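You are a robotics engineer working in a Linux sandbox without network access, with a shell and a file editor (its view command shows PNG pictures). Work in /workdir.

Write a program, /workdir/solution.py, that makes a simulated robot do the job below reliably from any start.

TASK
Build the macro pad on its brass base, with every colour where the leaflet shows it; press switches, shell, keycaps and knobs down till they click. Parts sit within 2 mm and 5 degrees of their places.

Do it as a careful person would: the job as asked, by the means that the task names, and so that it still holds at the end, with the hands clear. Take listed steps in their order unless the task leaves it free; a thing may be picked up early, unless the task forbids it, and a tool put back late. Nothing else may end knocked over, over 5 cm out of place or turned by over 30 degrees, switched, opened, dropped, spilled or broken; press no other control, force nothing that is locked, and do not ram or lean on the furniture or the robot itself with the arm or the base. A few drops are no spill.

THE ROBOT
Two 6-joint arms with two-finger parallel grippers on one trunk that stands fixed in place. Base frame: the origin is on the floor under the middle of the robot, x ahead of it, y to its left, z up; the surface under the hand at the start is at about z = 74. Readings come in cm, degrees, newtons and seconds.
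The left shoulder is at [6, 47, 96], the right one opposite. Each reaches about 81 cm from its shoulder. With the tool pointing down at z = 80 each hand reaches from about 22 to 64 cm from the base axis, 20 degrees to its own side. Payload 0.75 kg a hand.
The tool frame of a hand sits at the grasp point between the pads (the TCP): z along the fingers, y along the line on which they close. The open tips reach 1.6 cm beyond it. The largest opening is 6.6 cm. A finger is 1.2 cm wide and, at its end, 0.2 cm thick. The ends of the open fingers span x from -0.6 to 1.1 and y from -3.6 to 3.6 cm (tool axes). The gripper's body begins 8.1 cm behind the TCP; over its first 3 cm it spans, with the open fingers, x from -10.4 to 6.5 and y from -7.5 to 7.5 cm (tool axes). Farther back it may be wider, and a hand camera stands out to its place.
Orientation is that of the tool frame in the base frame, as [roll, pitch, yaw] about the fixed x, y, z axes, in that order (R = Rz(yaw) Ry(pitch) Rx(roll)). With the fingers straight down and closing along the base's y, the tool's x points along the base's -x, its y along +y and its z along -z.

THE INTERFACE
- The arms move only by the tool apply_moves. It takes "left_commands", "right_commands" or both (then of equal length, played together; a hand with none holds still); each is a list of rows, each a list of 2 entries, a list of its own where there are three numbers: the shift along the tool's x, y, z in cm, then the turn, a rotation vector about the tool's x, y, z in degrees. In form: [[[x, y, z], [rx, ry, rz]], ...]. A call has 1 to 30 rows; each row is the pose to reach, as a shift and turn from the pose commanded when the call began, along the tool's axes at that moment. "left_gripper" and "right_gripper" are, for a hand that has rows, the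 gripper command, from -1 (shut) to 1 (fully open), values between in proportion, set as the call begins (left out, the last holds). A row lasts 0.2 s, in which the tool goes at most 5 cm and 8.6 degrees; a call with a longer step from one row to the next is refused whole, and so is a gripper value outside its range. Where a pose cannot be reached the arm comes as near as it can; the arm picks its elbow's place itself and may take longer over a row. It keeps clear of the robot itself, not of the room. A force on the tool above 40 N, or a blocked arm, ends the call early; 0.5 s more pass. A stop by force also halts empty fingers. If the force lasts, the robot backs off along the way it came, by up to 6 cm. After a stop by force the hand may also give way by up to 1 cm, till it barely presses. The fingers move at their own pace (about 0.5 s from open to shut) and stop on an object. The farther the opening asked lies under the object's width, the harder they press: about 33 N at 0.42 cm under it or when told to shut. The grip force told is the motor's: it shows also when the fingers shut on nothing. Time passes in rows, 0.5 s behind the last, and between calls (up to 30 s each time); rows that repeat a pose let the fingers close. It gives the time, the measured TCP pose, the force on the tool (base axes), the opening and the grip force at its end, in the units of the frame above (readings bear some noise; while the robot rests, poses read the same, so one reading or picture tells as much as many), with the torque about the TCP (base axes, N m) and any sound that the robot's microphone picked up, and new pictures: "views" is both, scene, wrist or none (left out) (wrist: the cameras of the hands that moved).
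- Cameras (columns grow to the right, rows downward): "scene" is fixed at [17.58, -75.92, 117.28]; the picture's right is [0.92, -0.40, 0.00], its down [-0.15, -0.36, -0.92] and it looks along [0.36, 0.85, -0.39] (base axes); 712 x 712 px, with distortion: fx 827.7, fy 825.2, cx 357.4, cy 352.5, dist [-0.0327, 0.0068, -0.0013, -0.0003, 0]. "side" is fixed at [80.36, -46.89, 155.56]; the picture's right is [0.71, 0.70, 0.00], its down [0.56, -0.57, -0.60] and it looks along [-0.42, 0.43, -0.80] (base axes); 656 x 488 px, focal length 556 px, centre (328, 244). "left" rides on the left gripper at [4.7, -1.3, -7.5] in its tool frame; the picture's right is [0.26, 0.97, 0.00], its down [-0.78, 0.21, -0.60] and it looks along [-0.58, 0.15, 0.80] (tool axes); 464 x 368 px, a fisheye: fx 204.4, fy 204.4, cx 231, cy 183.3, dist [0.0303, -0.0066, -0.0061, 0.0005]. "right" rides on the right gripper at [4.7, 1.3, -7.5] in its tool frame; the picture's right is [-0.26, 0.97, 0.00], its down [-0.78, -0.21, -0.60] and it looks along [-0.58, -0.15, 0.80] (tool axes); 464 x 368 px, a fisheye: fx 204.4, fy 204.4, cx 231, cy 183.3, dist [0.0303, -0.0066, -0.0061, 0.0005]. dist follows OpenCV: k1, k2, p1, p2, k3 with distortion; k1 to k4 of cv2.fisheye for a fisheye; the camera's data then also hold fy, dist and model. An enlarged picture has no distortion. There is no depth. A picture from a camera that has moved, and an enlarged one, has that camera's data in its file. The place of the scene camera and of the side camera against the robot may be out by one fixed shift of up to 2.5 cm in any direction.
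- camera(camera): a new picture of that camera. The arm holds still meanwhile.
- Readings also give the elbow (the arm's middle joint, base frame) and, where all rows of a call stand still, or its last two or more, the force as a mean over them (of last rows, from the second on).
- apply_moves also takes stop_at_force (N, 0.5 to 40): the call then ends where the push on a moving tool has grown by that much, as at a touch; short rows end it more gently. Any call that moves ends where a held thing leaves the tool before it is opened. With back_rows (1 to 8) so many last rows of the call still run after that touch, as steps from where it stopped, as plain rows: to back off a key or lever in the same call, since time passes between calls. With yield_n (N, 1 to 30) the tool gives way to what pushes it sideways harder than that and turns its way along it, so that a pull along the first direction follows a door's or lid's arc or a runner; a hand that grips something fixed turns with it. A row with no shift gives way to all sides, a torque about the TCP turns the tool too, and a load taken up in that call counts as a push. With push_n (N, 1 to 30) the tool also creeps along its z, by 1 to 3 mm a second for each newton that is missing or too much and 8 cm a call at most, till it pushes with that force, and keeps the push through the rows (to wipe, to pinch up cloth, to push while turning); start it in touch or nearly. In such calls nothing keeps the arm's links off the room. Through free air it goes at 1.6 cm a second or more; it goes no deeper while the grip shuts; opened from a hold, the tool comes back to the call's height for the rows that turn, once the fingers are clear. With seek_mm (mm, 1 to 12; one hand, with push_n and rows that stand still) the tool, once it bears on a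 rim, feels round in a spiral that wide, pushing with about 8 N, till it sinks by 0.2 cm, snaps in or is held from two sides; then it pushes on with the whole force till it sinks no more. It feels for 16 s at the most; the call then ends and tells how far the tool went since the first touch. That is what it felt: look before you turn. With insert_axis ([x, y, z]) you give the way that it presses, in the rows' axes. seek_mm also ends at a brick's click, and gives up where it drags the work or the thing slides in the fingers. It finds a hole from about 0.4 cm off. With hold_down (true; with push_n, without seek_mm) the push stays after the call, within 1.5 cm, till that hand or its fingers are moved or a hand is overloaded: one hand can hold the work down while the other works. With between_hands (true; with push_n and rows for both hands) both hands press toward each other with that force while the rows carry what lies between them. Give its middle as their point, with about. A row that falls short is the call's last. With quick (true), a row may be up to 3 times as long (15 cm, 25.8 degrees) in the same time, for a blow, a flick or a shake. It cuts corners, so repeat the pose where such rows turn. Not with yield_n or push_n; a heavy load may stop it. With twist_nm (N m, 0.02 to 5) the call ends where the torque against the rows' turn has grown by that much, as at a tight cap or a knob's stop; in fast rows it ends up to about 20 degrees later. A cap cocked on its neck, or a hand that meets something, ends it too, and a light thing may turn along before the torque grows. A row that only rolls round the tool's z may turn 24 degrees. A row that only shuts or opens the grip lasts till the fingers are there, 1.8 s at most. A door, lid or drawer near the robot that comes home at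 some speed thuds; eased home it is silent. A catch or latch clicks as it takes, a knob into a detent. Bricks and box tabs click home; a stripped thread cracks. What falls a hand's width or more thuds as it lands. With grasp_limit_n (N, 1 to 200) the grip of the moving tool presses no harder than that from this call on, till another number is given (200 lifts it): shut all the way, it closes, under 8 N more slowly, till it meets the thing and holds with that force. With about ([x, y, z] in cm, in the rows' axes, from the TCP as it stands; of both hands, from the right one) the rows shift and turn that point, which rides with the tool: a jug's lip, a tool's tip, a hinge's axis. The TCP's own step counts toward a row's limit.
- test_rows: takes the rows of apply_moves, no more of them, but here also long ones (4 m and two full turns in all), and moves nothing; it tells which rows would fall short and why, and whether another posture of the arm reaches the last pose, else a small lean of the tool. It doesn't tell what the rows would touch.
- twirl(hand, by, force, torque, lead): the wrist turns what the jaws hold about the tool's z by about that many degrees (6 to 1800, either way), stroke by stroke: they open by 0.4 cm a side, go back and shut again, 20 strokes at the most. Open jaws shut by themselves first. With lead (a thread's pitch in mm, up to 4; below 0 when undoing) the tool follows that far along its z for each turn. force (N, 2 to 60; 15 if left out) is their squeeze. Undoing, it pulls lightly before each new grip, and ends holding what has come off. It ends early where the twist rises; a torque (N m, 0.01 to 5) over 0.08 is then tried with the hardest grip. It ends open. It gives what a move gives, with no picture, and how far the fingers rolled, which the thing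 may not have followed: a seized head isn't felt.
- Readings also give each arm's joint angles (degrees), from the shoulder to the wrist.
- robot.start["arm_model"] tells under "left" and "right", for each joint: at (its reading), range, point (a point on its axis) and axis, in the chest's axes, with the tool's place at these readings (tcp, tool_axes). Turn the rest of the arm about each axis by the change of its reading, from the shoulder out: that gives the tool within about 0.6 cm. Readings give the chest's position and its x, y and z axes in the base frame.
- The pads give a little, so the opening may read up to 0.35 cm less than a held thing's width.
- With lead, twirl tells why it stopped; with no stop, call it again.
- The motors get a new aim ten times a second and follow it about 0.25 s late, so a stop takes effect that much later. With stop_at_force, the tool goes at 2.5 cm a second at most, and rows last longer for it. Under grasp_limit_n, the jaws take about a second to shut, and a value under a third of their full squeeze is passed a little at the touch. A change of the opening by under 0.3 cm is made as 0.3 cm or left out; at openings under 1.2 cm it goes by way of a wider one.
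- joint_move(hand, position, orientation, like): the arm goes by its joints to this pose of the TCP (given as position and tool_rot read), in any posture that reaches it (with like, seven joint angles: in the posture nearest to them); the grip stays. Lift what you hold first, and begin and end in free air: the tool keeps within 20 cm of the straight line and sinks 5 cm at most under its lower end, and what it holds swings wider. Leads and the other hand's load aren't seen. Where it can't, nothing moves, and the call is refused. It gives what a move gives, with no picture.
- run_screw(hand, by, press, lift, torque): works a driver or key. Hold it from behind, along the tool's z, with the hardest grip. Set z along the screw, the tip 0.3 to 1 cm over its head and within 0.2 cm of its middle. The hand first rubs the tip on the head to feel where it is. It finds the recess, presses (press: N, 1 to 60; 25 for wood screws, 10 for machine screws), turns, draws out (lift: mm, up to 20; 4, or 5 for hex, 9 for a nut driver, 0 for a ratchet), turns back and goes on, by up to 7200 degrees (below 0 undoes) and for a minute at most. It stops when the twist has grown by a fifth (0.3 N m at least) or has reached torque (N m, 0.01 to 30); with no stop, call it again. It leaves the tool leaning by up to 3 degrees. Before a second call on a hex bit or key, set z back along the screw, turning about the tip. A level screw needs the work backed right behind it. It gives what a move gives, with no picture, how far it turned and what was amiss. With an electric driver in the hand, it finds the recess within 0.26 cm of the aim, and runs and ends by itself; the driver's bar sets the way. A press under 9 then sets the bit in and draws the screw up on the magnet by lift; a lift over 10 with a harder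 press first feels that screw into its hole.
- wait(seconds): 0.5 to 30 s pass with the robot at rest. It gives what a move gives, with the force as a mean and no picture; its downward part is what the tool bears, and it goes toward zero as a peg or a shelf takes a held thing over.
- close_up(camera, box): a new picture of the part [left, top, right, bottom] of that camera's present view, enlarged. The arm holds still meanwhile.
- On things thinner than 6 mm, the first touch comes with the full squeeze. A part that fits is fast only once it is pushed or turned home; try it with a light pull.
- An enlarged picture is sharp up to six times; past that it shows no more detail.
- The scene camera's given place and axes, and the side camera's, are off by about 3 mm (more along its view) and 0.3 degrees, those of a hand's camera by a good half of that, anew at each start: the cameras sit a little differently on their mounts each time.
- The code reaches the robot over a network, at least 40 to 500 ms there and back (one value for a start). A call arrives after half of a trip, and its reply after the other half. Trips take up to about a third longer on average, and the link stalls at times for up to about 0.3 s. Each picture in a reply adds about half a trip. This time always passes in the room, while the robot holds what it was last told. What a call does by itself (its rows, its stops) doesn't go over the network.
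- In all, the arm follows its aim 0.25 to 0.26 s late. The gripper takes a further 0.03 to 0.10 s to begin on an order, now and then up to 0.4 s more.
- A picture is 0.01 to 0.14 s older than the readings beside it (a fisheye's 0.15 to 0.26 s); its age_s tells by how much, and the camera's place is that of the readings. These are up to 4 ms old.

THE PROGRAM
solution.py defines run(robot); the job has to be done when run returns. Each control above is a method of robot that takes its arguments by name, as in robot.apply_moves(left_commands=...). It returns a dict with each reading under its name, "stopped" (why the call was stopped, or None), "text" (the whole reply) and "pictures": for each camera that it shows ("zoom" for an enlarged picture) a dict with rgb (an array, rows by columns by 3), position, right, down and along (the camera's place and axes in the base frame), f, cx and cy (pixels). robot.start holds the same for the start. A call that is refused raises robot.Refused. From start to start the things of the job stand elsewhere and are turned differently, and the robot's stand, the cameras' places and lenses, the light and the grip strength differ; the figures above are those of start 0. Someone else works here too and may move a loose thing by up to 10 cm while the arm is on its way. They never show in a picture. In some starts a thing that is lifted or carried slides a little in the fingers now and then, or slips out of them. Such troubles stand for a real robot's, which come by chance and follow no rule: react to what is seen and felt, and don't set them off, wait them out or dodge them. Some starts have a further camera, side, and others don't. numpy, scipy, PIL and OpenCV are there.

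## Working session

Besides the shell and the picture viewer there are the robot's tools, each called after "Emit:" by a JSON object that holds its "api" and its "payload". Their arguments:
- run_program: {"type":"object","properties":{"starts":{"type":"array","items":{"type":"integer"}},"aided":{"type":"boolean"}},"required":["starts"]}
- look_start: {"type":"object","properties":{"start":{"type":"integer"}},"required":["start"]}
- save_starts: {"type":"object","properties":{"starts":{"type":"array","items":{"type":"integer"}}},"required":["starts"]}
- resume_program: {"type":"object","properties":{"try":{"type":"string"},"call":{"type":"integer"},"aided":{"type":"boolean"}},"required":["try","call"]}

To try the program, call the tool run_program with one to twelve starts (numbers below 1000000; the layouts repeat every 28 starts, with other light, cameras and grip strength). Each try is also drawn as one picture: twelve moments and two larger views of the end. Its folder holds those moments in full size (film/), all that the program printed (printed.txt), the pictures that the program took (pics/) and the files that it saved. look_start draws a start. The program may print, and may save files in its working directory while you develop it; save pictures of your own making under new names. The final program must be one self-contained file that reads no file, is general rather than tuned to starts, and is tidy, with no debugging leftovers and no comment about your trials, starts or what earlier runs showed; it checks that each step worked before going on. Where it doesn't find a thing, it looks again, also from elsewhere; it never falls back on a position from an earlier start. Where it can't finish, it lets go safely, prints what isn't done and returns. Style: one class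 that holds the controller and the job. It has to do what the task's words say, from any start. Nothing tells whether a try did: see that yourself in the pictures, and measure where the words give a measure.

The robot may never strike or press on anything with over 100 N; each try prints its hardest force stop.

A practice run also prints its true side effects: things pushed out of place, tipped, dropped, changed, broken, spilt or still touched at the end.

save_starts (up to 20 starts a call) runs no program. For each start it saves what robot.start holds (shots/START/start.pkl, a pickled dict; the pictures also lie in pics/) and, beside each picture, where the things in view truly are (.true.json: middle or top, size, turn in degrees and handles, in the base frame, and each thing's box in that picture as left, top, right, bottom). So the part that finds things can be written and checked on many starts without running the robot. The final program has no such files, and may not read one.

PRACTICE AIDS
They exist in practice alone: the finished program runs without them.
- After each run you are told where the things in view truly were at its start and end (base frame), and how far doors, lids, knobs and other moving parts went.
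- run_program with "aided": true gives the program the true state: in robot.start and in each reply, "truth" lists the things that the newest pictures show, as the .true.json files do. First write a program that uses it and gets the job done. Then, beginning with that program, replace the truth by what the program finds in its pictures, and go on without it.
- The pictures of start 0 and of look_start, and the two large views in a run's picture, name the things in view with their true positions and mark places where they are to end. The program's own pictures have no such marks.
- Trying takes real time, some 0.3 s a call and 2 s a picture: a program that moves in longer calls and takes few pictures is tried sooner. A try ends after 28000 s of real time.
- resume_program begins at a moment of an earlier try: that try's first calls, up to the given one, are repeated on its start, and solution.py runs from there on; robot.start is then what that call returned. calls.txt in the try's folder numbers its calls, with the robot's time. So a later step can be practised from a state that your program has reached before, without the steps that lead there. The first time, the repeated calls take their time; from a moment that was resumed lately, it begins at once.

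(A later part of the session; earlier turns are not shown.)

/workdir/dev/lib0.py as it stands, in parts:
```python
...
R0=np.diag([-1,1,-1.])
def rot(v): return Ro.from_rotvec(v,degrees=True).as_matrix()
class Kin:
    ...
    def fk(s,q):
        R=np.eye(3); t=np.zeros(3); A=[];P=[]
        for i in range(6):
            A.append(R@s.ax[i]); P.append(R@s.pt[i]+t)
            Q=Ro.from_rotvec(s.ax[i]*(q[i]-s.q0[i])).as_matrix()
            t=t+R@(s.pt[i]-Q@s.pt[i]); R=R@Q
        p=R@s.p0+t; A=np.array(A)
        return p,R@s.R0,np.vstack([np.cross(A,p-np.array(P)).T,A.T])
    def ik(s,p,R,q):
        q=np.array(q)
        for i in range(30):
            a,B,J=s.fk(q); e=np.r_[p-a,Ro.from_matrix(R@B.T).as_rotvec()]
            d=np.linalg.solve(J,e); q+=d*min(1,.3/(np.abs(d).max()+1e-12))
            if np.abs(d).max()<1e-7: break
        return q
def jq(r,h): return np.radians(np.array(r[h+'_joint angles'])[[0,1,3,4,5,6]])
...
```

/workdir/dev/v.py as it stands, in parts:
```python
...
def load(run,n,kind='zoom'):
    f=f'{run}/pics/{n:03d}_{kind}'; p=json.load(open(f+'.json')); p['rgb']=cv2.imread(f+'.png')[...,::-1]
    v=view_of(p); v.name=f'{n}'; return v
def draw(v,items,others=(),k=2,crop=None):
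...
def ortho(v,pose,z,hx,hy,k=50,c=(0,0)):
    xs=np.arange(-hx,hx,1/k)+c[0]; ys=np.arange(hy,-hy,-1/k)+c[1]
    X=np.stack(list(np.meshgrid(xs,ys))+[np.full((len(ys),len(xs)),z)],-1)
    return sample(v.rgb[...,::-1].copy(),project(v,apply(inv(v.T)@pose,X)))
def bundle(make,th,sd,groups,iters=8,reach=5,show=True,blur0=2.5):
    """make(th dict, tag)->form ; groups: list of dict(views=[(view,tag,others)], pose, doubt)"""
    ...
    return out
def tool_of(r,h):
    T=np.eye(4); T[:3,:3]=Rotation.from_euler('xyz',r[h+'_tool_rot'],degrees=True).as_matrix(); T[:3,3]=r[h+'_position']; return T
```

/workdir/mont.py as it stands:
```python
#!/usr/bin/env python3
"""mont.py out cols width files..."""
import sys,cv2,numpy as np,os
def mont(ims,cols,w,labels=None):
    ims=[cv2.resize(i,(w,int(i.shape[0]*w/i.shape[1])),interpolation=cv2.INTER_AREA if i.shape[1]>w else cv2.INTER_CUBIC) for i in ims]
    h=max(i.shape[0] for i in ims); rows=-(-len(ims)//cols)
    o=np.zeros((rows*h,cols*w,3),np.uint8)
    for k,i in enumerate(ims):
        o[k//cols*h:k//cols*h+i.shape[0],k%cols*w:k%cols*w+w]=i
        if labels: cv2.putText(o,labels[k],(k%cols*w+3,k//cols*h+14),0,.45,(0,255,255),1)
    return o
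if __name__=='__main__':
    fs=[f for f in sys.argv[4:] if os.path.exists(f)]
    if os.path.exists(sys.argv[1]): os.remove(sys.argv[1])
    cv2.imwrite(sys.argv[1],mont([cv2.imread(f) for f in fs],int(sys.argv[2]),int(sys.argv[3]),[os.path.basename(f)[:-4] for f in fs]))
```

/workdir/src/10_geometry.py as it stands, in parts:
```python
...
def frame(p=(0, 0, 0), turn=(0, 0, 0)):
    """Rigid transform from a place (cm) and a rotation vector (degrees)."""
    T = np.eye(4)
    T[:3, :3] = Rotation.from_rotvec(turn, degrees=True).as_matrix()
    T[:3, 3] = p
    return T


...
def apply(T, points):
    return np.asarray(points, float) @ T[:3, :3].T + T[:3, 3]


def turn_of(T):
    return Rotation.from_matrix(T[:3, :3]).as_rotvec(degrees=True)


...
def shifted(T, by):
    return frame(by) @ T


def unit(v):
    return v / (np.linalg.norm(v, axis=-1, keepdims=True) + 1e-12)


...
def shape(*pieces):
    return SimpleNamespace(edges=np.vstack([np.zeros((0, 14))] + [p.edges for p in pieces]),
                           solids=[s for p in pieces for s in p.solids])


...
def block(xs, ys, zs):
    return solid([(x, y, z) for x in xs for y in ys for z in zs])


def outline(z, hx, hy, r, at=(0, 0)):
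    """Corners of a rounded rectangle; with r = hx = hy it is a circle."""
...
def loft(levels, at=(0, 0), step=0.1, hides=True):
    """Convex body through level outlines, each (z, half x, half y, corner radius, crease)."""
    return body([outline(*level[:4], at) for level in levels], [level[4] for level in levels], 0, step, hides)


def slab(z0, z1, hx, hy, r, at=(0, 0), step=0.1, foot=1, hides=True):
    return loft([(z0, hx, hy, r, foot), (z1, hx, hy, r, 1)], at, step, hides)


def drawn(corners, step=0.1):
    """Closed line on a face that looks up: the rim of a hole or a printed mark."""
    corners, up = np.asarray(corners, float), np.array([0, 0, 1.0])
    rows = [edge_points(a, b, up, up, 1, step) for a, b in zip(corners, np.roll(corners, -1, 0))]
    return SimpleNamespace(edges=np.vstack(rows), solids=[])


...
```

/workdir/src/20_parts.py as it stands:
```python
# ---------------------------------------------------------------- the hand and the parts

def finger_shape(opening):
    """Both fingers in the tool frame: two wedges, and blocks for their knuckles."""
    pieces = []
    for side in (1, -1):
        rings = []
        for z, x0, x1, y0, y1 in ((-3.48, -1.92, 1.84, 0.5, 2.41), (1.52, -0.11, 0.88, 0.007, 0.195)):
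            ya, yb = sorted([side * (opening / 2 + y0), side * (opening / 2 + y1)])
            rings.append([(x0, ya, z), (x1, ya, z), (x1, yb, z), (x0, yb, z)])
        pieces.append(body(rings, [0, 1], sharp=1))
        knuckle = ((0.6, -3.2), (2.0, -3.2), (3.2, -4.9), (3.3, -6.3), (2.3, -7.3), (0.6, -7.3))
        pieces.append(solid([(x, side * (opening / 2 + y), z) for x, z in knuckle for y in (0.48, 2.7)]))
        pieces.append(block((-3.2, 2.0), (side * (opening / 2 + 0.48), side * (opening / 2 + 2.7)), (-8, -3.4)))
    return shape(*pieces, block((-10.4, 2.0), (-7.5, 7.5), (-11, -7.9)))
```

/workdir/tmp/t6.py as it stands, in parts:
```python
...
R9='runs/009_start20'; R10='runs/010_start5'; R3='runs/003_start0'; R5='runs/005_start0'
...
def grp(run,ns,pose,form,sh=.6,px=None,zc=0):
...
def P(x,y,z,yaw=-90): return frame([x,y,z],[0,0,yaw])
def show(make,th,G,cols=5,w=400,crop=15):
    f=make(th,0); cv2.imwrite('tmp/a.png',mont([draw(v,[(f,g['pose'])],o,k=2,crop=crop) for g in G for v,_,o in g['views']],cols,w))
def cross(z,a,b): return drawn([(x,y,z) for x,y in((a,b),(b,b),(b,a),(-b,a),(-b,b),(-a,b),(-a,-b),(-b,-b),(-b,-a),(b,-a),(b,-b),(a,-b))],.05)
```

View /workdir/tmp/a.png

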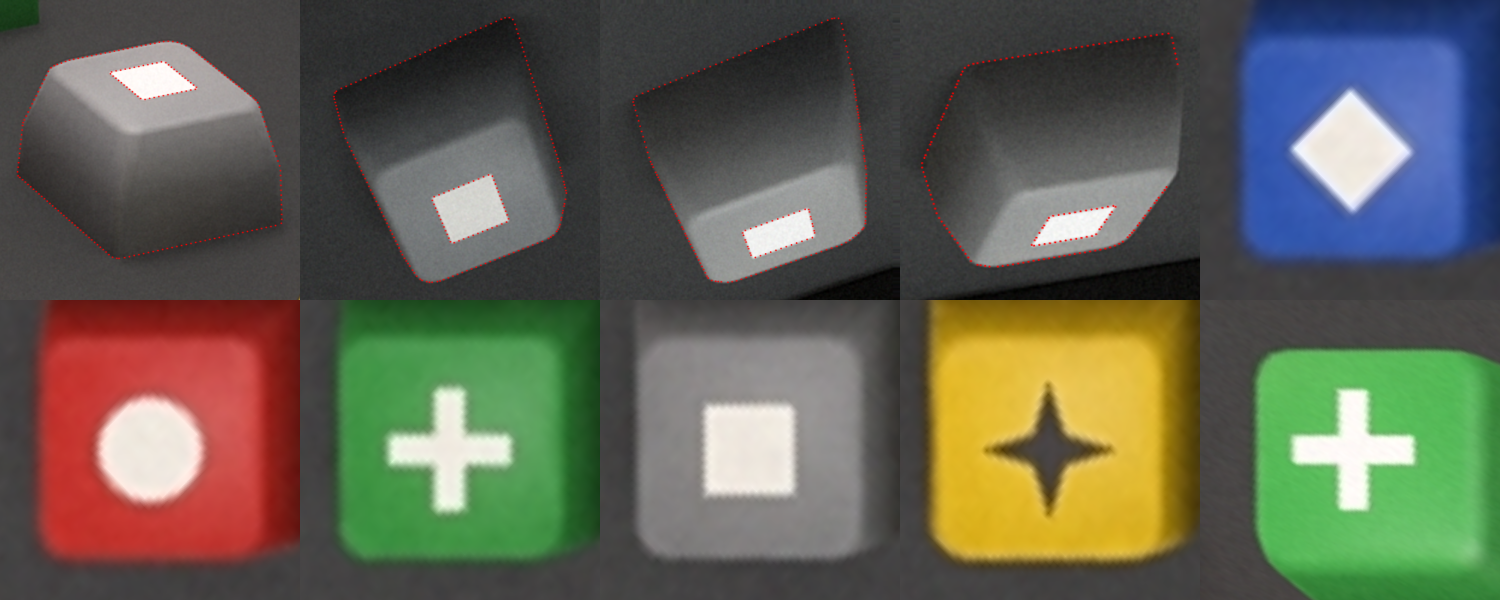

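```bash
cd /workdir && cat > tmp/t9.py <<'EOF'
exec(open('tmp/t6.py').read())
def circ(z,r,at): return drawn(outline(z,r,r,r,at))
def base(t,_):
    h=t['h']; ps=[loft([(t['z0'],9.1,t['hy'],t['r'],1),(h-.05,9.1,t['hy'],t['r'],0),(h,9.05,t['hy']-.05,t['r']-.05,1)])]
    for at in [(sx*t['px'],sy*t['py']) for sx in(1,-1) for sy in(1,-1)]+[(0,t['my']),(0,-t['my'])]:
        ps.append(slab(h,t['hs'],t['rs'],t['rs'],t['rs'],at))
    for sx in (1,-1): ps.append(loft([(t['hs'],t['rp'],t['rp'],t['rp'],0),(t['zc'],t['rp'],t['rp'],t['rp'],0),(t['zt'],t['rt'],t['rt'],t['rt'],1)],(sx*t['px'],-t['py'])))
    return shape(*ps)
th=dict(z0=0.05,h=.9,hy=2.6,r=.4,px=8,py=1.2,my=1.45,hs=1.2,rs=.42,rp=.19,zc=1.85,zt=2.2,rt=.08)
f=base(th,0)
G=[grp(R10,[6],P(54,5,74),f),grp(R3,[4],P(49,0,74),f),grp(R3,[7],P(49,0,74),f)]+[grp(R9,ns,P(49,5,74),f) for ns in([52],[58],[64,65,66],[69,71,72])]+[grp(R5,[n],P(49,0,74),f) for n in(2,4,6)]
sd={k:.05 for k in th}; sd['z0']=.001
th=bundle(base,th,sd,G,iters=14,blur0=4); show(base,th,G,5,300)
EOF
python3 tmp/t9.py
```

```text
{'z0': (0.05, 0.001), 'h': (0.967, 0.002), 'hy': (2.6, 0.001), 'r': (0.449, 0.004), 'px': (7.997, 0.001), 'py': (1.195, 0.001), 'my': (1.397, 0.002), 'hs': (1.381, 0.003), 'rs': (0.411, 0.001), 'rp': (0.193, 0.001), 'zc': (1.832, 0.009), 'zt': (2.172, 0.01), 'rt': (0.021, 0.006)}
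scores [0.49 0.62 0.7  0.7  0.76 0.61 0.63 0.61 0.65 0.5 ]
```

View /workdir/tmp/a.png

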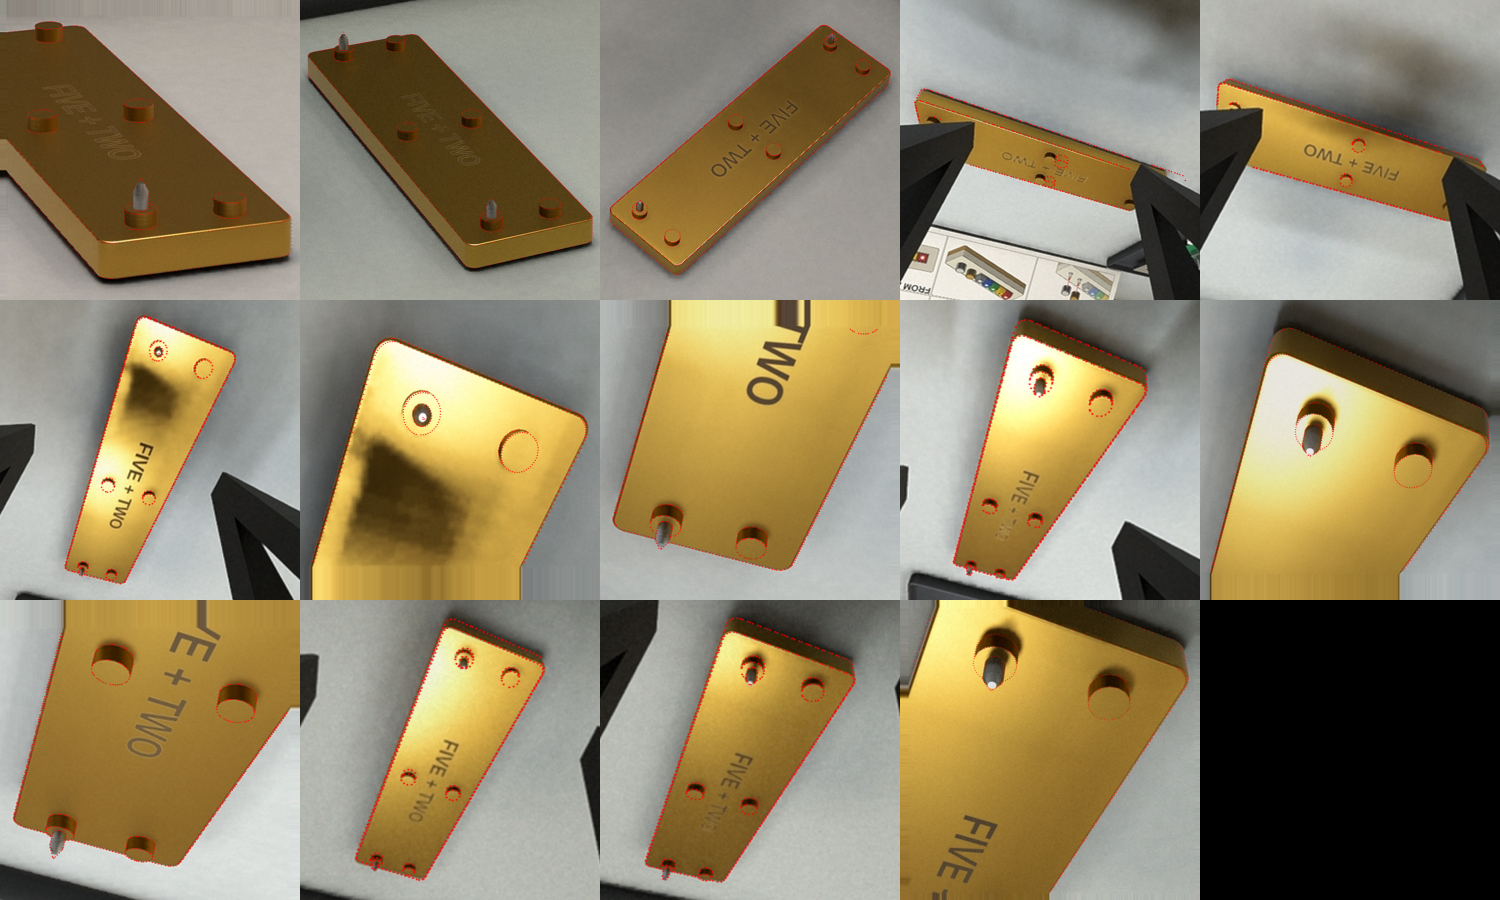

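```bash
cd /workdir && cat > tmp/t10.py <<'EOF'
exec(open('tmp/t6.py').read())
def circ(z,r,at): return drawn(outline(z,r,r,r,at))
def board(t,_):
    h=.16; ps=[slab(0,h,8.6,t['hy'],t['r'],foot=0)]
    for sx in (1,-1): ps+=[circ(h,t['rh'],(sx*8,-1.2)),circ(h,t['rg'],(sx*8,-1.2))]
    for k in range(5):
        x=t['x0']+1.905*k; ps+=[circ(h,t['rc'],(x,0))]
    for x in (t['e0'],t['e1']):
        ps+=[slab(h,t['ze'],t['ex'],t['ey'],.02,(x,0)),loft([(t['ze'],t['rs'],t['rs'],t['rs'],0),(t['zs'],t['rs'],t['rs'],t['rs'],0),(t['zt'],t['rt'],t['rt'],t['rt'],1)],(x,0))]
    return shape(*ps)
th=dict(hy=2.1,r=.3,rh=.23,rg=.36,x0=-6.38,rc=.22,e0=3.9,e1=6.68,ze=.75,ex=.6,ey=.6,rs=.3,zs=2.15,zt=2.35,rt=.2)
f=board(th,0)
G=[grp(R10,[7],P(60,31.5,75.2),f)]+[grp(R9,ns,P(55,31.5,75.2),f) for ns in([13],[20,21,22],[30,31,32],[44],[48])]
sd={k:.05 for k in th}
th=bundle(board,th,sd,G,iters=14,blur0=4); f=board(th,0); ims=[draw(v,[(f,g['pose'])],o,k=2,crop=15) for g in G for v,_,o in g['views']]
cv2.imwrite('tmp/a.png',mont(ims,5,300))
o=[ortho(G[2]['views'][k][0],G[2]['pose'],.16,9,2.4,80) for k in (0,2)]+[ortho(G[3]['views'][0][0],G[3]['pose'],.16,9,2.4,80)]
cv2.imwrite('tmp/b.png',np.vstack(o[:2]))
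EOF
python3 tmp/t10.py
```

```text
{'hy': (2.101, 0.001), 'r': (0.314, 0.007), 'rh': (0.221, 0.002), 'rg': (0.373, 0.001), 'x0': (-6.396, 0.003), 'rc': (0.219, 0.001), 'e0': (3.91, 0.003), 'e1': (6.7, 0.003), 'ze': (0.757, 0.002), 'ex': (0.58, 0.002), 'ey': (0.582, 0.002), 'rs': (0.309, 0.001), 'zs': (2.17, 0.012), 'zt': (2.352, 0.004), 'rt': (0.202, 0.003)}
scores [0.69 0.78 0.75 0.69 0.74 0.65]
```

View /workdir/tmp/a.png

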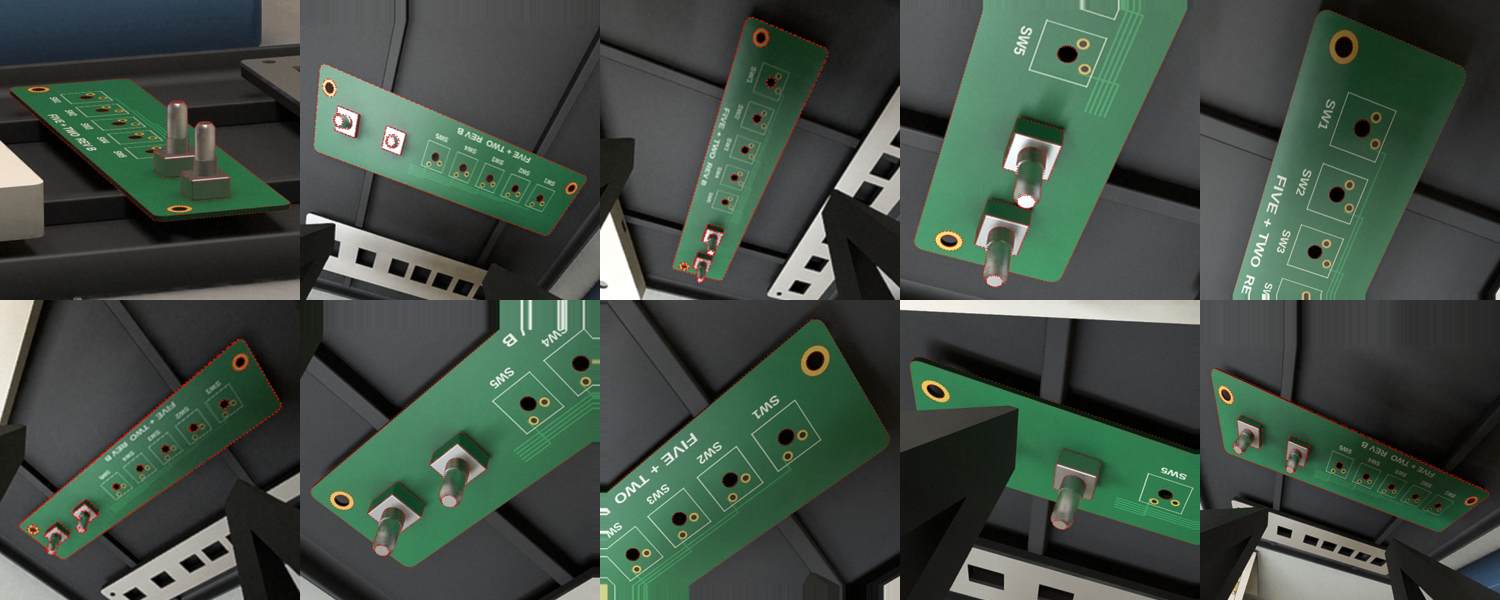

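View /workdir/tmp/b.png

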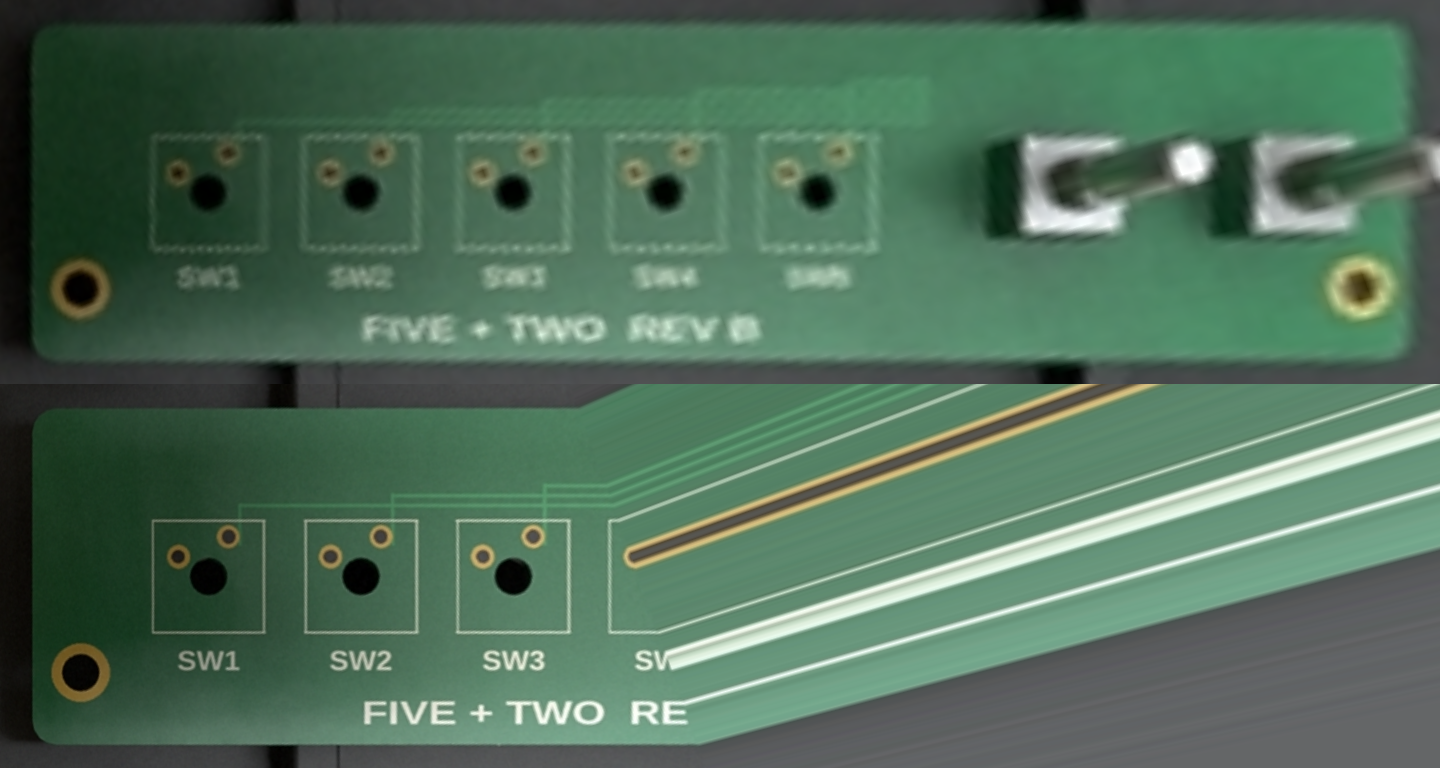

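```bash
cd /workdir && cat > tmp/t11.py <<'EOF'
exec(open('tmp/t6.py').read())
def circ(z,r,at): return drawn(outline(z,r,r,r,at))
def plate(t,_):
    h=.5; ps=[slab(h-t['th'],h,8.6,t['hy'],t['r'],foot=0)]
    for sx in (1,-1): ps+=[circ(h,t['rh'],(sx*8,-1.2))]
    for k in range(5): ps+=[drawn(outline(h,t['w'],t['w'],.01,(t['x0']+1.905*k,0)))]
    for x in (t['e0'],t['e1']): ps+=[drawn(outline(h,t['we'],t['we'],.01,(x,0)))]
    return shape(*ps)
th=dict(hy=2.1,r=.3,rh=.23,th=.15,x0=-6.4,w=.71,we=.71,e0=3.9,e1=6.7)
f=plate(th,0)
G=[grp(R10,[8],P(68.1,31.5,75.2),f)]+[grp(R9,ns,P(63.1,31.5,75.2),f) for ns in([13],[36],[4])]
th=bundle(plate,th,{k:.05 for k in th},G,iters=14,blur0=3); f=plate(th,0); ims=[draw(v,[(f,g['pose'])],o,k=3,crop=15) for g in G[:3] for v,_,o in g['views']]
def shell(t,_):
    h=t['h']; ps=[loft([(0,9.1,t['hy'],t['r'],1),(h,9.1,t['hy'],t['r'],1)])]
    ps+=[drawn(outline(h,t['wx'],t['wy'],.02,(t['cx'],0)))]
    for x in (t['e0'],t['e1']): ps+=[circ(h,t['rk'],(x,0))]
    return shape(*ps)
th=dict(h=1.6,hy=2.6,r=.4,wx=4.845,wy=1.02,cx=-2.58,e0=3.9,e1=6.7,rk=.46); f=shell(th,0)
G=[grp(R9,[n],P(45.8,27.3,75.4,-69),f) for n in(4,7,16,27,39,43)]
th=bundle(shell,th,{k:.05 for k in th},G,iters=14,blur0=3); f=shell(th,0); ims+=[draw(v,[(f,g['pose'])],o,k=2,crop=15) for g in G for v,_,o in g['views']]
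cv2.imwrite('tmp/a.png',mont(ims,3,450))
EOF
python3 tmp/t11.py; python3 - <<'EOF'
import json,glob
names={}
for f in glob.glob('/workdir/shots/*/pics/*.true.json')+glob.glob('/workdir/runs/*/pics/*.true.json'):
    for t in json.load(open(f))['things']: names.setdefault(t['name'],t)
for k,t in names.items():
    if 'switch' not in k and 'keycap' not in k: print(k,t['size'],t['foot_top_z'],t['centre'],t['yaw'])
EOF
```

```text
{'hy': (2.153, 0.009), 'r': (0.268, 0.033), 'rh': (0.152, 0.017), 'th': (0.129, 0.003), 'x0': (-6.234, 0.012), 'w': (0.69, 0.004), 'we': (0.626, 0.008), 'e0': (4.089, 0.013), 'e1': (6.742, 0.019)}
scores [0.47 0.82 0.81 0.73]
{'h': (1.601, 0.017), 'hy': (2.609, 0.003), 'r': (0.45, 0.021), 'wx': (4.778, 0.007), 'wy': (1.016, 0.002), 'cx': (-2.549, 0.009), 'e0': (3.904, 0.014), 'e1': (6.708, 0.015), 'rk': (0.44, 0.005)}
scores [0.83 0.91 0.84 0.85 0.88 0.86]
green pad board [17.2, 4.2, 2.4] [75.2, 77.5] [55.0, 26.5, 76.4] -90.0
silver pad plate [17.2, 4.2, 0.5] [75.2, 75.7] [63.1, 26.5, 75.4] -90.0
cream pad shell [18.2, 5.2, 1.6] [75.2, 76.8] [46.9, 26.5, 76.0] -90.0
gold pad knob [1.9, 1.9, 1.5] [74.4, 75.9] [45.3, -30.8, 75.1] -94.0
silver pad knob [1.9, 1.9, 1.5] [74.4, 75.9] [45.8, -23.8, 75.1] -94.0
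black key parts tray [23.5, 17.5, 1.4] [74.0, 75.4] [50.6, -27.7, 74.7] -94.0
brass pad base [18.2, 5.2, 2.2] [74.0, 76.2] [49.0, 10.0, 75.1] -90.0
```

View /workdir/tmp/a.png

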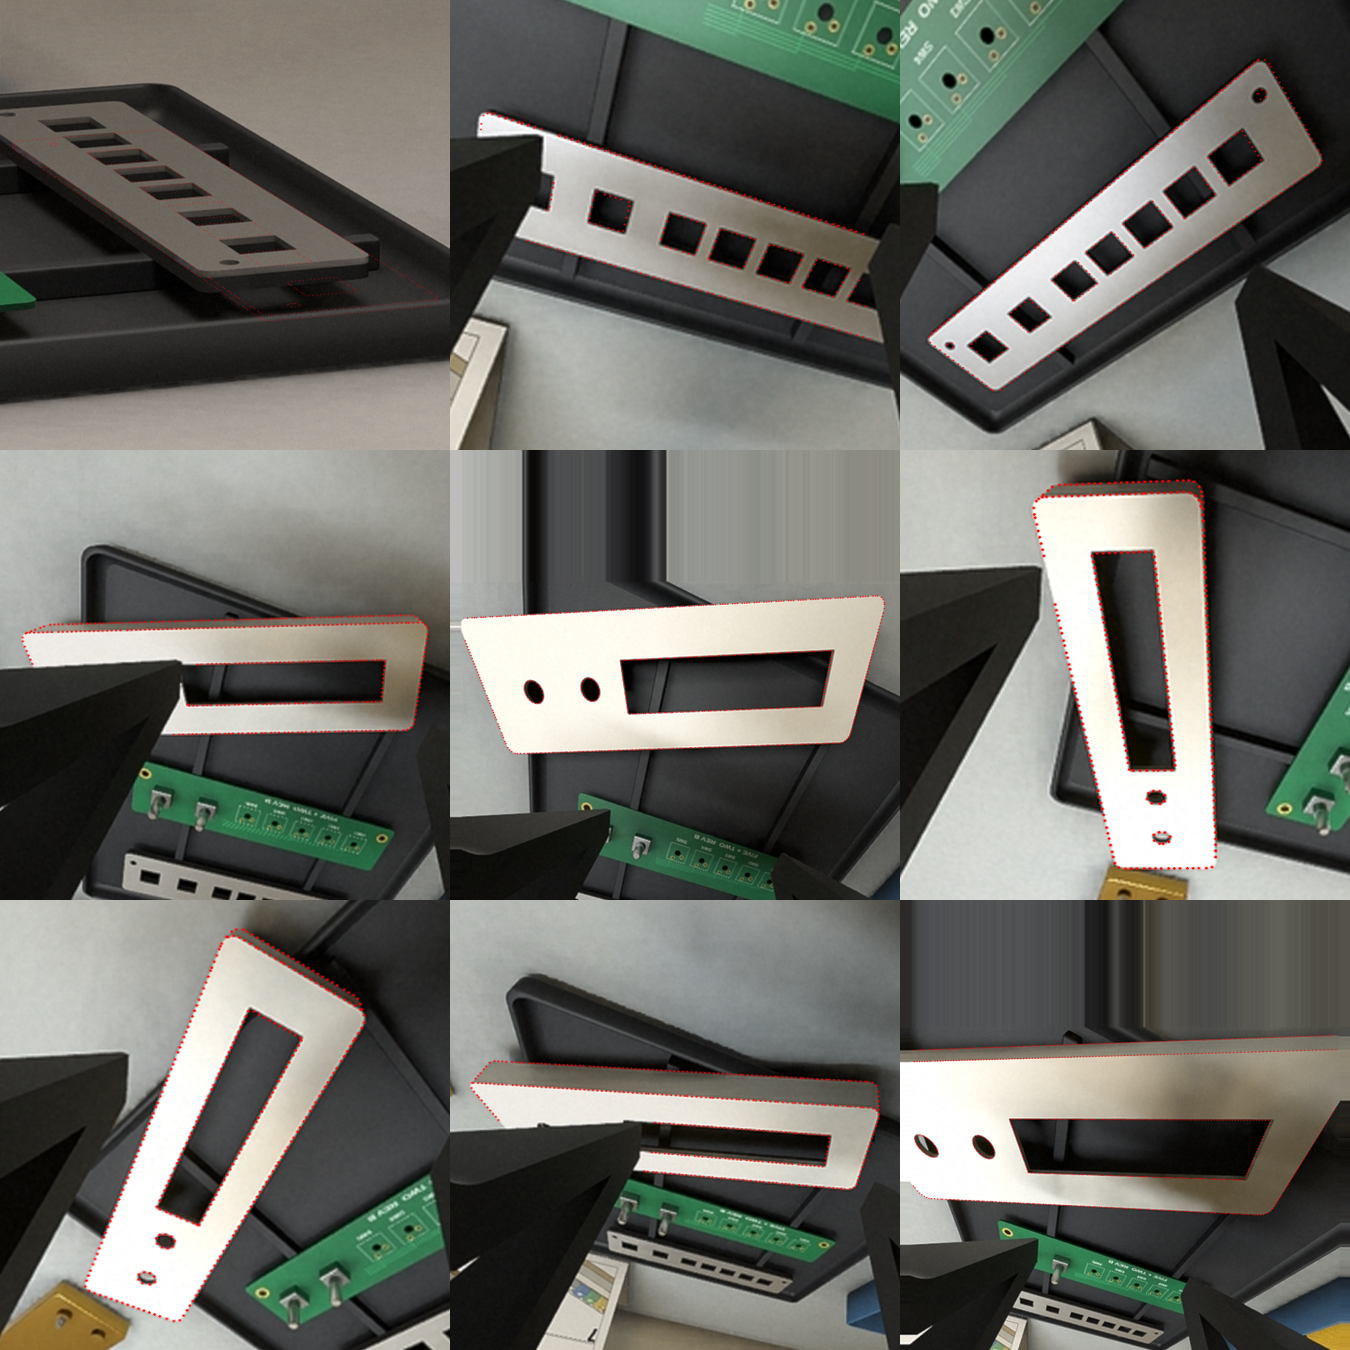

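```bash
cd /workdir && cat >> src/20_parts.py <<'EOF'

# A part's own frame has z up from its underside. On the pad, x runs from the keys to the knobs.
SLOTS = [-6.4 + 1.905 * k for k in range(5)]
SHAFTS = [3.9, 6.7]
PINS = [(-8.0, -1.2), (8.0, -1.2)]
FINE = 0.05


def ring(z, r, at=(0, 0), step=0.1):
    return drawn(outline(z, r, r, r, at), step)


def post(levels, at=(0, 0), step=0.1):
    """Round body through levels of (z, radius, crease)."""
    return loft([(z, r, r, r, crease) for z, r, crease in levels], at, step)


def fourfold(z, corners):
    """Printed mark made of a quarter's corners, repeated round the middle."""
    turns = [(1, 0), (0, 1), (-1, 0), (0, -1)]
    return drawn([(c * x - s * y, s * x + c * y, z) for c, s in turns for x, y in corners], FINE)


def base_shape():
    posts = [(x, y) for x in (-8, 8) for y in (-1.2, 1.2)] + [(0, -1.4), (0, 1.4)]
    return shape(loft([(0.06, 9.1, 2.6, 0.45, 1), (0.93, 9.1, 2.6, 0.45, 0), (0.98, 9.05, 2.55, 0.4, 1)]),
                 *[post([(0.98, 0.41, 1), (1.39, 0.41, 1)], at) for at in posts],
                 *[post([(1.39, 0.19, 0), (1.86, 0.19, 0), (2.19, 0.04, 0)], at) for at in PINS])


def board_shape():
    return shape(slab(0, 0.16, 8.6, 2.1, 0.3, foot=0),
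                 *[ring(0.16, r, at) for at in PINS for r in (0.22, 0.373)],
                 *[ring(0.16, 0.22, (x, 0)) for x in SLOTS],
                 *[slab(0.16, 0.76, 0.58, 0.58, 0.02, (x, 0)) for x in SHAFTS],
                 *[post([(0.76, 0.305, 0), (2.17, 0.305, 0), (2.35, 0.2, 1)], (x, 0)) for x in SHAFTS])


def plate_shape():
    return shape(slab(0.35, 0.5, 8.6, 2.1, 0.3, foot=0), block((-8.5, 8.5), (-2, 2), (0.02, 0.35)),
                 *[ring(0.5, 0.22, at) for at in PINS],
                 *[drawn(outline(0.5, 0.71, 0.71, 0.01, (x, 0))) for x in SLOTS + SHAFTS])


def shell_shape():
    return shape(slab(0, 1.6, 9.1, 2.6, 0.45), drawn(outline(1.6, 4.81, 1.02, 0.02, (SLOTS[2], 0))),
                 *[ring(1.6, 0.44, (x, 0)) for x in SHAFTS])


def switch_shape():
    return shape(loft([(0, 0.6, 0.6, 0.05, 1), (0.15, 0.69, 0.69, 0.05, 0), (0.5, 0.69, 0.69, 0.05, 0)], step=FINE),
                 slab(0.5, 0.607, 0.78, 0.78, 0.02, step=FINE),
                 loft([(0.607, 0.695, 0.695, 0.09, 1), (1.12, 0.641, 0.641, 0.09, 1), (1.18, 0.58, 0.58, 0.06, 0)],
                      step=FINE),
                 slab(1.18, 1.52, 0.2, 0.062, 0.01, step=FINE, foot=0),
                 slab(1.18, 1.52, 0.062, 0.2, 0.01, step=FINE, foot=0),
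                 drawn(outline(1.18, 0.34, 0.34, 0.01), FINE))


def keycap_shape(colour):
    top = 1.17
    mark = {"red": ring(top, 0.35, step=FINE),
            "yellow": fourfold(top, [(0.46, 0), (0.11, 0.11)]),
            "green": fourfold(top, [(0.41, -0.1), (0.41, 0.1), (0.1, 0.1)]),
            "blue": fourfold(top, [(0.41, 0)]),
            "grey": fourfold(top, [(0.295, 0.295)])}[colour]
    return shape(loft([(0, 0.9, 0.9, 0.08, 1), (0.52, 0.88, 0.88, 0.09, 0), (1.095, 0.752, 0.752, 0.21, 0),
                       (top, 0.65, 0.65, 0.17, 0)], step=FINE), mark)


def knob_shape():
    return post([(0, 0.95, 1), (1.41, 0.95, 1), (1.5, 0.858, 1)], step=FINE)

EOF
python3 - <<'EOF'
import pickle,numpy as np
exec(open('dev/lib0.py').read())
s=pickle.load(open('shots/0/start.pkl','rb'))
m=s['arm_model']
for k,v in m['right'].items(): print(k,np.round(v,2).tolist())
print(s.keys()); print(s['text'][:1500])
K=Kin(m['right'],np.array([0,0,96.]))
q=jq(s,'right')
for z in (80,77,75,72,69):
  for tilt in (0,10,20,30):
    out=[]
    for r in np.arange(45,75,.25):
        R=rot([0,-tilt,0])@R0
        try: qq=K.ik(np.array([6+r,-47,z]),R,q)
        except: break
        p,_,_=K.fk(qq)
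        if np.linalg.norm(p-[6+r,-47,z])>.01 or np.degrees(qq[1])>70: break
        out=(r,np.degrees(qq).round(0))
    print(z,tilt,out)
EOF
```

```text
at [26.46, 2.55, 0.0, 100.74, -0.11, 77.22, 26.29]
range [[-175.0, 175.0], [-104.0, 70.0], [0.0, 0.0], [2.0, 178.0], [-175.0, 175.0], [-105.0, 126.0], [-175.0, 175.0]]
point [[6.0, -47.0, -4.81], [6.0, -47.0, 0.0], [6.0, -47.0, 0.0], [12.52, -43.75, 29.7], [29.95, -35.08, 25.11], [38.66, -30.74, 22.81], [38.58, -30.8, 12.33]]
axis [[0.0, 0.0, 1.0], [-0.45, 0.9, 0.0], [0.0, 0.0, 0.0], [-0.45, 0.9, 0.0], [0.87, 0.43, -0.23], [-0.45, 0.9, -0.0], [-0.01, -0.01, -1.0]]Traceback (most recent call last):
  File "<stdin>", line 5, in <module>
    return _wrapfunc(a, 'round', decimals=decimals, out=out)
    return _wrapit(obj, method, *args, **kwds)
    result = getattr(arr, method)(*args, **kwds)
numpy._core._exceptions._UFuncOutputCastingError: Cannot cast ufunc 'multiply' output from dtype('float64') to dtype('bool') with casting rule 'same_kind'
```

```bash
cd /workdir && python3 - <<'EOF'
import pickle,numpy as np
exec(open('dev/lib0.py').read())
s=pickle.load(open('shots/0/start.pkl','rb'))
m=s['arm_model']
print({k:v for k,v in m['right'].items() if k not in('at','range','point','axis')})
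print(s.keys())
K=Kin(m['right'],np.array([0,0,96.]))
q=jq(s,'right')
for z in (80,77,75,72,69):
  o=[]
  for tilt in (0,10,20,30):
    out=[];qq=q
    for r in np.arange(45,75,.25):
        R=rot([0,-tilt,0])@R0
        try: qq=K.ik(np.array([6+r,-47,z]),R,qq)
        except: break
        p,_,_=K.fk(qq)
        if np.linalg.norm(p-[6+r,-47,z])>.01 or np.degrees(qq[1])>70: break
        out=(float(r),np.degrees(qq[1:3]).round(0).tolist())
    o.append(out)
  print(z,o)
EOF
```

```text
{'slides': [False, False, False, False, False, False, False], 'tcp': [38.52, -30.86, 2.83], 'tool_axes': [[-1.0, -0.0027, 0.0065], [-0.0027, 1.0, -0.0056], [-0.0064, -0.0056, -1.0]]}
dict_keys(['stopped', 'text', 't', 'left_position', 'left_tool_rot', 'left_ft_force', 'left_wrist_torque', 'left_gripper_width', 'left_grip_force', 'left_joint angles', 'left_elbow', 'right_position', 'right_tool_rot', 'right_ft_force', 'right_wrist_torque', 'right_gripper_width', 'right_grip_force', 'right_joint angles', 'right_elbow', 'chest position', 'chest axes', 'pictures', 'arm_model'])
80 [(60.0, [68.0, 25.0]), (63.5, [69.0, 25.0]), (66.75, [68.0, 27.0]), (70.0, [70.0, 27.0])]
77 [(59.75, [69.0, 30.0]), (63.25, [69.0, 30.0]), (66.5, [69.0, 31.0]), (69.5, [70.0, 32.0])]
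75 [(59.5, [69.0, 33.0]), (63.0, [70.0, 32.0]), (66.0, [69.0, 36.0]), (69.0, [70.0, 36.0])]
72 [(58.75, [69.0, 38.0]), (62.25, [70.0, 38.0]), (65.25, [70.0, 40.0]), (67.75, [69.0, 44.0])]
69 [(57.75, [70.0, 44.0]), (61.0, [69.0, 45.0]), (64.0, [70.0, 46.0]), (66.5, [70.0, 49.0])]
```

```bash
cd /workdir && cat > src/35_arm.py <<'EOF'
# ---------------------------------------------------------------- arms

JOINTS = [0, 1, 3, 4, 5, 6]
DOWN = frame(turn=(180, 0, 0))


def tool_of(reading, hand):
    T = frame(reading[hand + "_position"])
    T[:3, :3] = Rotation.from_euler("xyz", reading[hand + "_tool_rot"], degrees=True).as_matrix()
    return T


def upright(p, yaw):
    """Tool pointing down at p, with its x axis (the camera's side) at that yaw."""
    return frame(p, (0, 0, yaw)) @ DOWN


def chain_of(start, hand):
    model = start["arm_model"][hand]
    chest = np.array(start["chest position"])
    tool = frame(chest + model["tcp"])
    tool[:3, :3] = Rotation.from_matrix(np.array(model["tool_axes"]).T).as_matrix()
    at, limits, points, axes = (np.array(model[key], float)[JOINTS] for key in ("at", "range", "point", "axis"))
    axes = unit(axes)
    return SimpleNamespace(at=at, limits=limits, points=points + chest, axes=axes, tool=tool,
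                           skews=np.cross(np.eye(3), axes[:, None]))


def forward(chain, joints):
    """Tool pose, and how it shifts (cm) and turns (degrees) for a degree of each joint."""
    T, axes, points = np.eye(4), [], []
    for axis, point, skew, angle in zip(chain.axes, chain.points, chain.skews, np.radians(joints - chain.at)):
        axes.append(T[:3, :3] @ axis)
        points.append(apply(T, point))
        link = np.eye(4)
        link[:3, :3] += np.sin(angle) * skew + (1 - np.cos(angle)) * skew @ skew
        link[:3, 3] = point - link[:3, :3] @ point
        T = T @ link
    T = T @ chain.tool
    return T, np.hstack([np.radians(np.cross(axes, T[:3, 3] - points)), axes]).T


def gap(T, goal):
    """Shift and turn from one pose to another, in the base's axes."""
    return np.r_[goal[:3, 3] - T[:3, 3], turn_of(goal @ inv(T))]


def backward(chain, goal, joints):
    """Joint angles near the given ones that reach a pose, or None."""
    for _ in range(25):
        T, rates = forward(chain, joints)
        miss = gap(T, goal)
        if np.abs(miss).max() < 1e-4:
            return joints
        step = np.linalg.solve(rates.T @ rates + 1e-7 * np.eye(6), rates.T @ miss)
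        joints = joints + step * min(1.0, 20 / np.abs(step).max())
    return None


def between(T, goal, share):
    way = gap(T, goal) * share
    out = frame(turn=way[3:]) @ T
    out[:3, 3] = T[:3, 3] + way[:3]
    return out


def steps_for(T, goal, length, angle):
    way = gap(T, goal)
    return int(np.ceil(max(np.linalg.norm(way[:3]) / length, np.linalg.norm(way[3:]) / angle, 0.5)))


EOF
python3 - <<'EOF'
import re
s=open('/workdir/dev/v.py').read()
s=s[:s.index('def tool_of')]
open('/workdir/dev/v.py','w').write(s)
EOF
cat > dev/ctl0.py <<'EOF'
import pickle
LAG = np.array([[-0.1, -2.0, 0.1, -0.2, -0.5, -0.3], [0.2, 0.4, 0.45, 0.3, 0.0, 0.3]])
def strip(r):
    o={k:v for k,v in r.items() if k!='pictures'}
    o['pictures']={k:{a:b for a,b in v.items() if a!='rgb'} for k,v in r.get('pictures',{}).items()}
    return o
class Ctl:
    def __init__(self, robot):
        self.robot, self.reading = robot, robot.start
        self.log=[('start',{},strip(robot.start),None)]
        self.arms = {}
        for hand in ("left", "right"):
            arm = self.arms[hand] = SimpleNamespace(chain=chain_of(robot.start, hand), command=tool_of(robot.start, hand), lag=LAG.copy(), way=np.zeros(6,int))
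        self.take(robot.start)
    def take(self, r):
        self.reading=r
        for hand,arm in self.arms.items():
            arm.tool=tool_of(r,hand); arm.joints=backward(arm.chain,arm.tool,np.array(r[hand+"_joint angles"])[JOINTS])
    def call(self,name,**k):
        r=getattr(self.robot,name)(**k)
        if 'left_position' in r: self.take(r)
        self.log.append((name,k,strip(r),{h:(a.command.copy(),a.joints.copy()) for h,a in self.arms.items()})); return r
    def save(self): pickle.dump(self.log,open('log.pkl','wb'))
    def send(self,hand,poses,**k):
        arm=self.arms[hand]; path=[]; last=arm.command
        for T in poses:
            n=steps_for(last,T,4.8,8.3); path+=[between(last,T,(i+1)/n) for i in range(n)]; last=T
        while path:
            part,path=path[:30],path[30:]
            rows=[[r[:3,3].tolist(),turn_of(r).tolist()] for r in (inv(arm.command)@T for T in part)]
            arm.command=part[-1]
            r=self.call('apply_moves',**{hand+'_commands':rows},**k)
            if r['stopped']: print('STOP',r['stopped']); break
        return r
    def run_joints(self,hand,qs,hold=1,learn=True,**k):
        arm=self.arms[hand]; q=arm.joints; aim=backward(arm.chain,arm.command,q); poses=[]; run=np.zeros(6)
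        for n in qs:
            d=n-q; go=np.abs(d)>0.01
            way=np.where(go,d>0,arm.way).astype(int); run=np.where(way==arm.way,run,0)+np.abs(d); arm.way=way
            aim=np.where(go,n+arm.lag[way,range(6)],aim); q=np.where(go,n,q)
            poses.append(forward(arm.chain,aim)[0])
        before=arm.joints
        r=self.send(hand,poses+[poses[-1]]*hold,**k)
        arm.err=arm.joints-qs[-1]
        if learn:
            for j in range(6):
                if run[j]>.15 and abs(arm.joints[j]-before[j])>.08: arm.lag[arm.way[j],j]+=.7*(aim[j]-arm.joints[j]-arm.lag[arm.way[j],j])
        return r
    def move(self,hand,goal,step=3,**k):
        arm=self.arms[hand]; n=steps_for(arm.tool,goal,step,step*2.5); qs=[]; q=arm.joints
        for i in range(n):
            q=backward(arm.chain,between(arm.tool,goal,(i+1)/n),q); qs.append(q)
        return self.run_joints(hand,qs,**k)
    def zoom(self,hand,X,times):
        sg=1 if hand=='right' else -1; T=self.arms[hand].tool; p,R=T[:3,3],T[:3,:3]
        c=p+R@[4.7,1.3*sg,-7.5]; A=np.array([[-.26*sg,.97,0],[-.78,-.21*sg,-.6],[-.58,-.15*sg,.8]])@R.T
        v=A@(np.array(X)-c); rho=np.hypot(v[0],v[1])+1e-9; th=np.arctan2(rho,v[2]); u=np.array([231,183.3])+204.4*th*v[:2]/rho
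        w=232/times
        return self.call('close_up',camera=hand,box=[float(max(0,u[0]-w)),float(max(0,u[1]-w)),float(min(464,u[0]+w)),float(min(368,u[1]+w))])
np.set_printoptions(precision=2,suppress=True,linewidth=200)
EOF
cat > tmp/e1.py <<'EOF'
def run(robot):
    c=Ctl(robot); rng=np.random.default_rng(1); h='right'; arm=c.arms[h]
    c.move('left',upright((30,35,92),180))
    try:
        for p,yaw in [((40,-12,88),180),((44,-10,84),-90),((44,-10,80),-90),((36,-4,84),-90),((36,-4,84),-135),((36,-4,84),180),((38,-6,90),150),((30,-3,80),-90),((30,-3,80),180),((46,-20,86),-90),((46,-28,92),-90),((46,-14,82),-120),((46,-14,82),-60)]:
            c.move(h,upright(np.add(p,(0,0,2)),yaw)); c.move(h,upright(p,yaw),step=1); c.call('camera',camera=h)
        # backlash: same pose from different sides
        G=upright((44,-12,82),-100); q=backward(arm.chain,G,arm.joints)
        for j in range(6):
            for s in (1,-1):
                d=np.zeros(6); d[j]=s*2
                c.run_joints(h,[q+d]); c.run_joints(h,[q+d/2,q]); c.zoom(h,(49,-7,75),2.5)
        # precision of small moves
        G=upright((30,-3,80),-90); c.move(h,shifted(G,(0,0,3))); c.move(h,G,step=1); print(gap(G,arm.tool),arm.lag)
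        for i in range(14):
            G=shifted(arm.tool,np.r_[rng.normal(size=2)*.15,-.1]); c.move(h,G); print(gap(G,arm.tool),arm.err)
        print(arm.lag)
        # stiffness
        G=upright((30,-3,78),-90); c.move(h,G,right_gripper=-1,hold=4)
        for z in np.r_[np.arange(77,74,-.5),np.arange(74,69.5,-1)]:
            q=backward(arm.chain,upright((30,-3,z),-90),arm.joints)
            r=c.send(h,[forward(arm.chain,q+arm.lag[[1,1,1,1,0,1],range(6)])[0]]*2)
            print(z,arm.tool[:3,3],r['right_ft_force'],r['right_wrist_torque'],backward(arm.chain,arm.command,arm.joints)-arm.joints)
        c.send(h,[upright((30,-3,85),-90)])
    finally: c.save()
EOF
cat > build.sh <<'EOF'
#!/bin/bash
# build.sh [extra files] -> solution.py
cd /workdir; cat src/[0-3]*.py "$@" > solution.py; python3 -m py_compile solution.py
EOF
chmod +x build.sh; ./build.sh dev/ctl0.py tmp/e1.py
```

```text
(no output)
```

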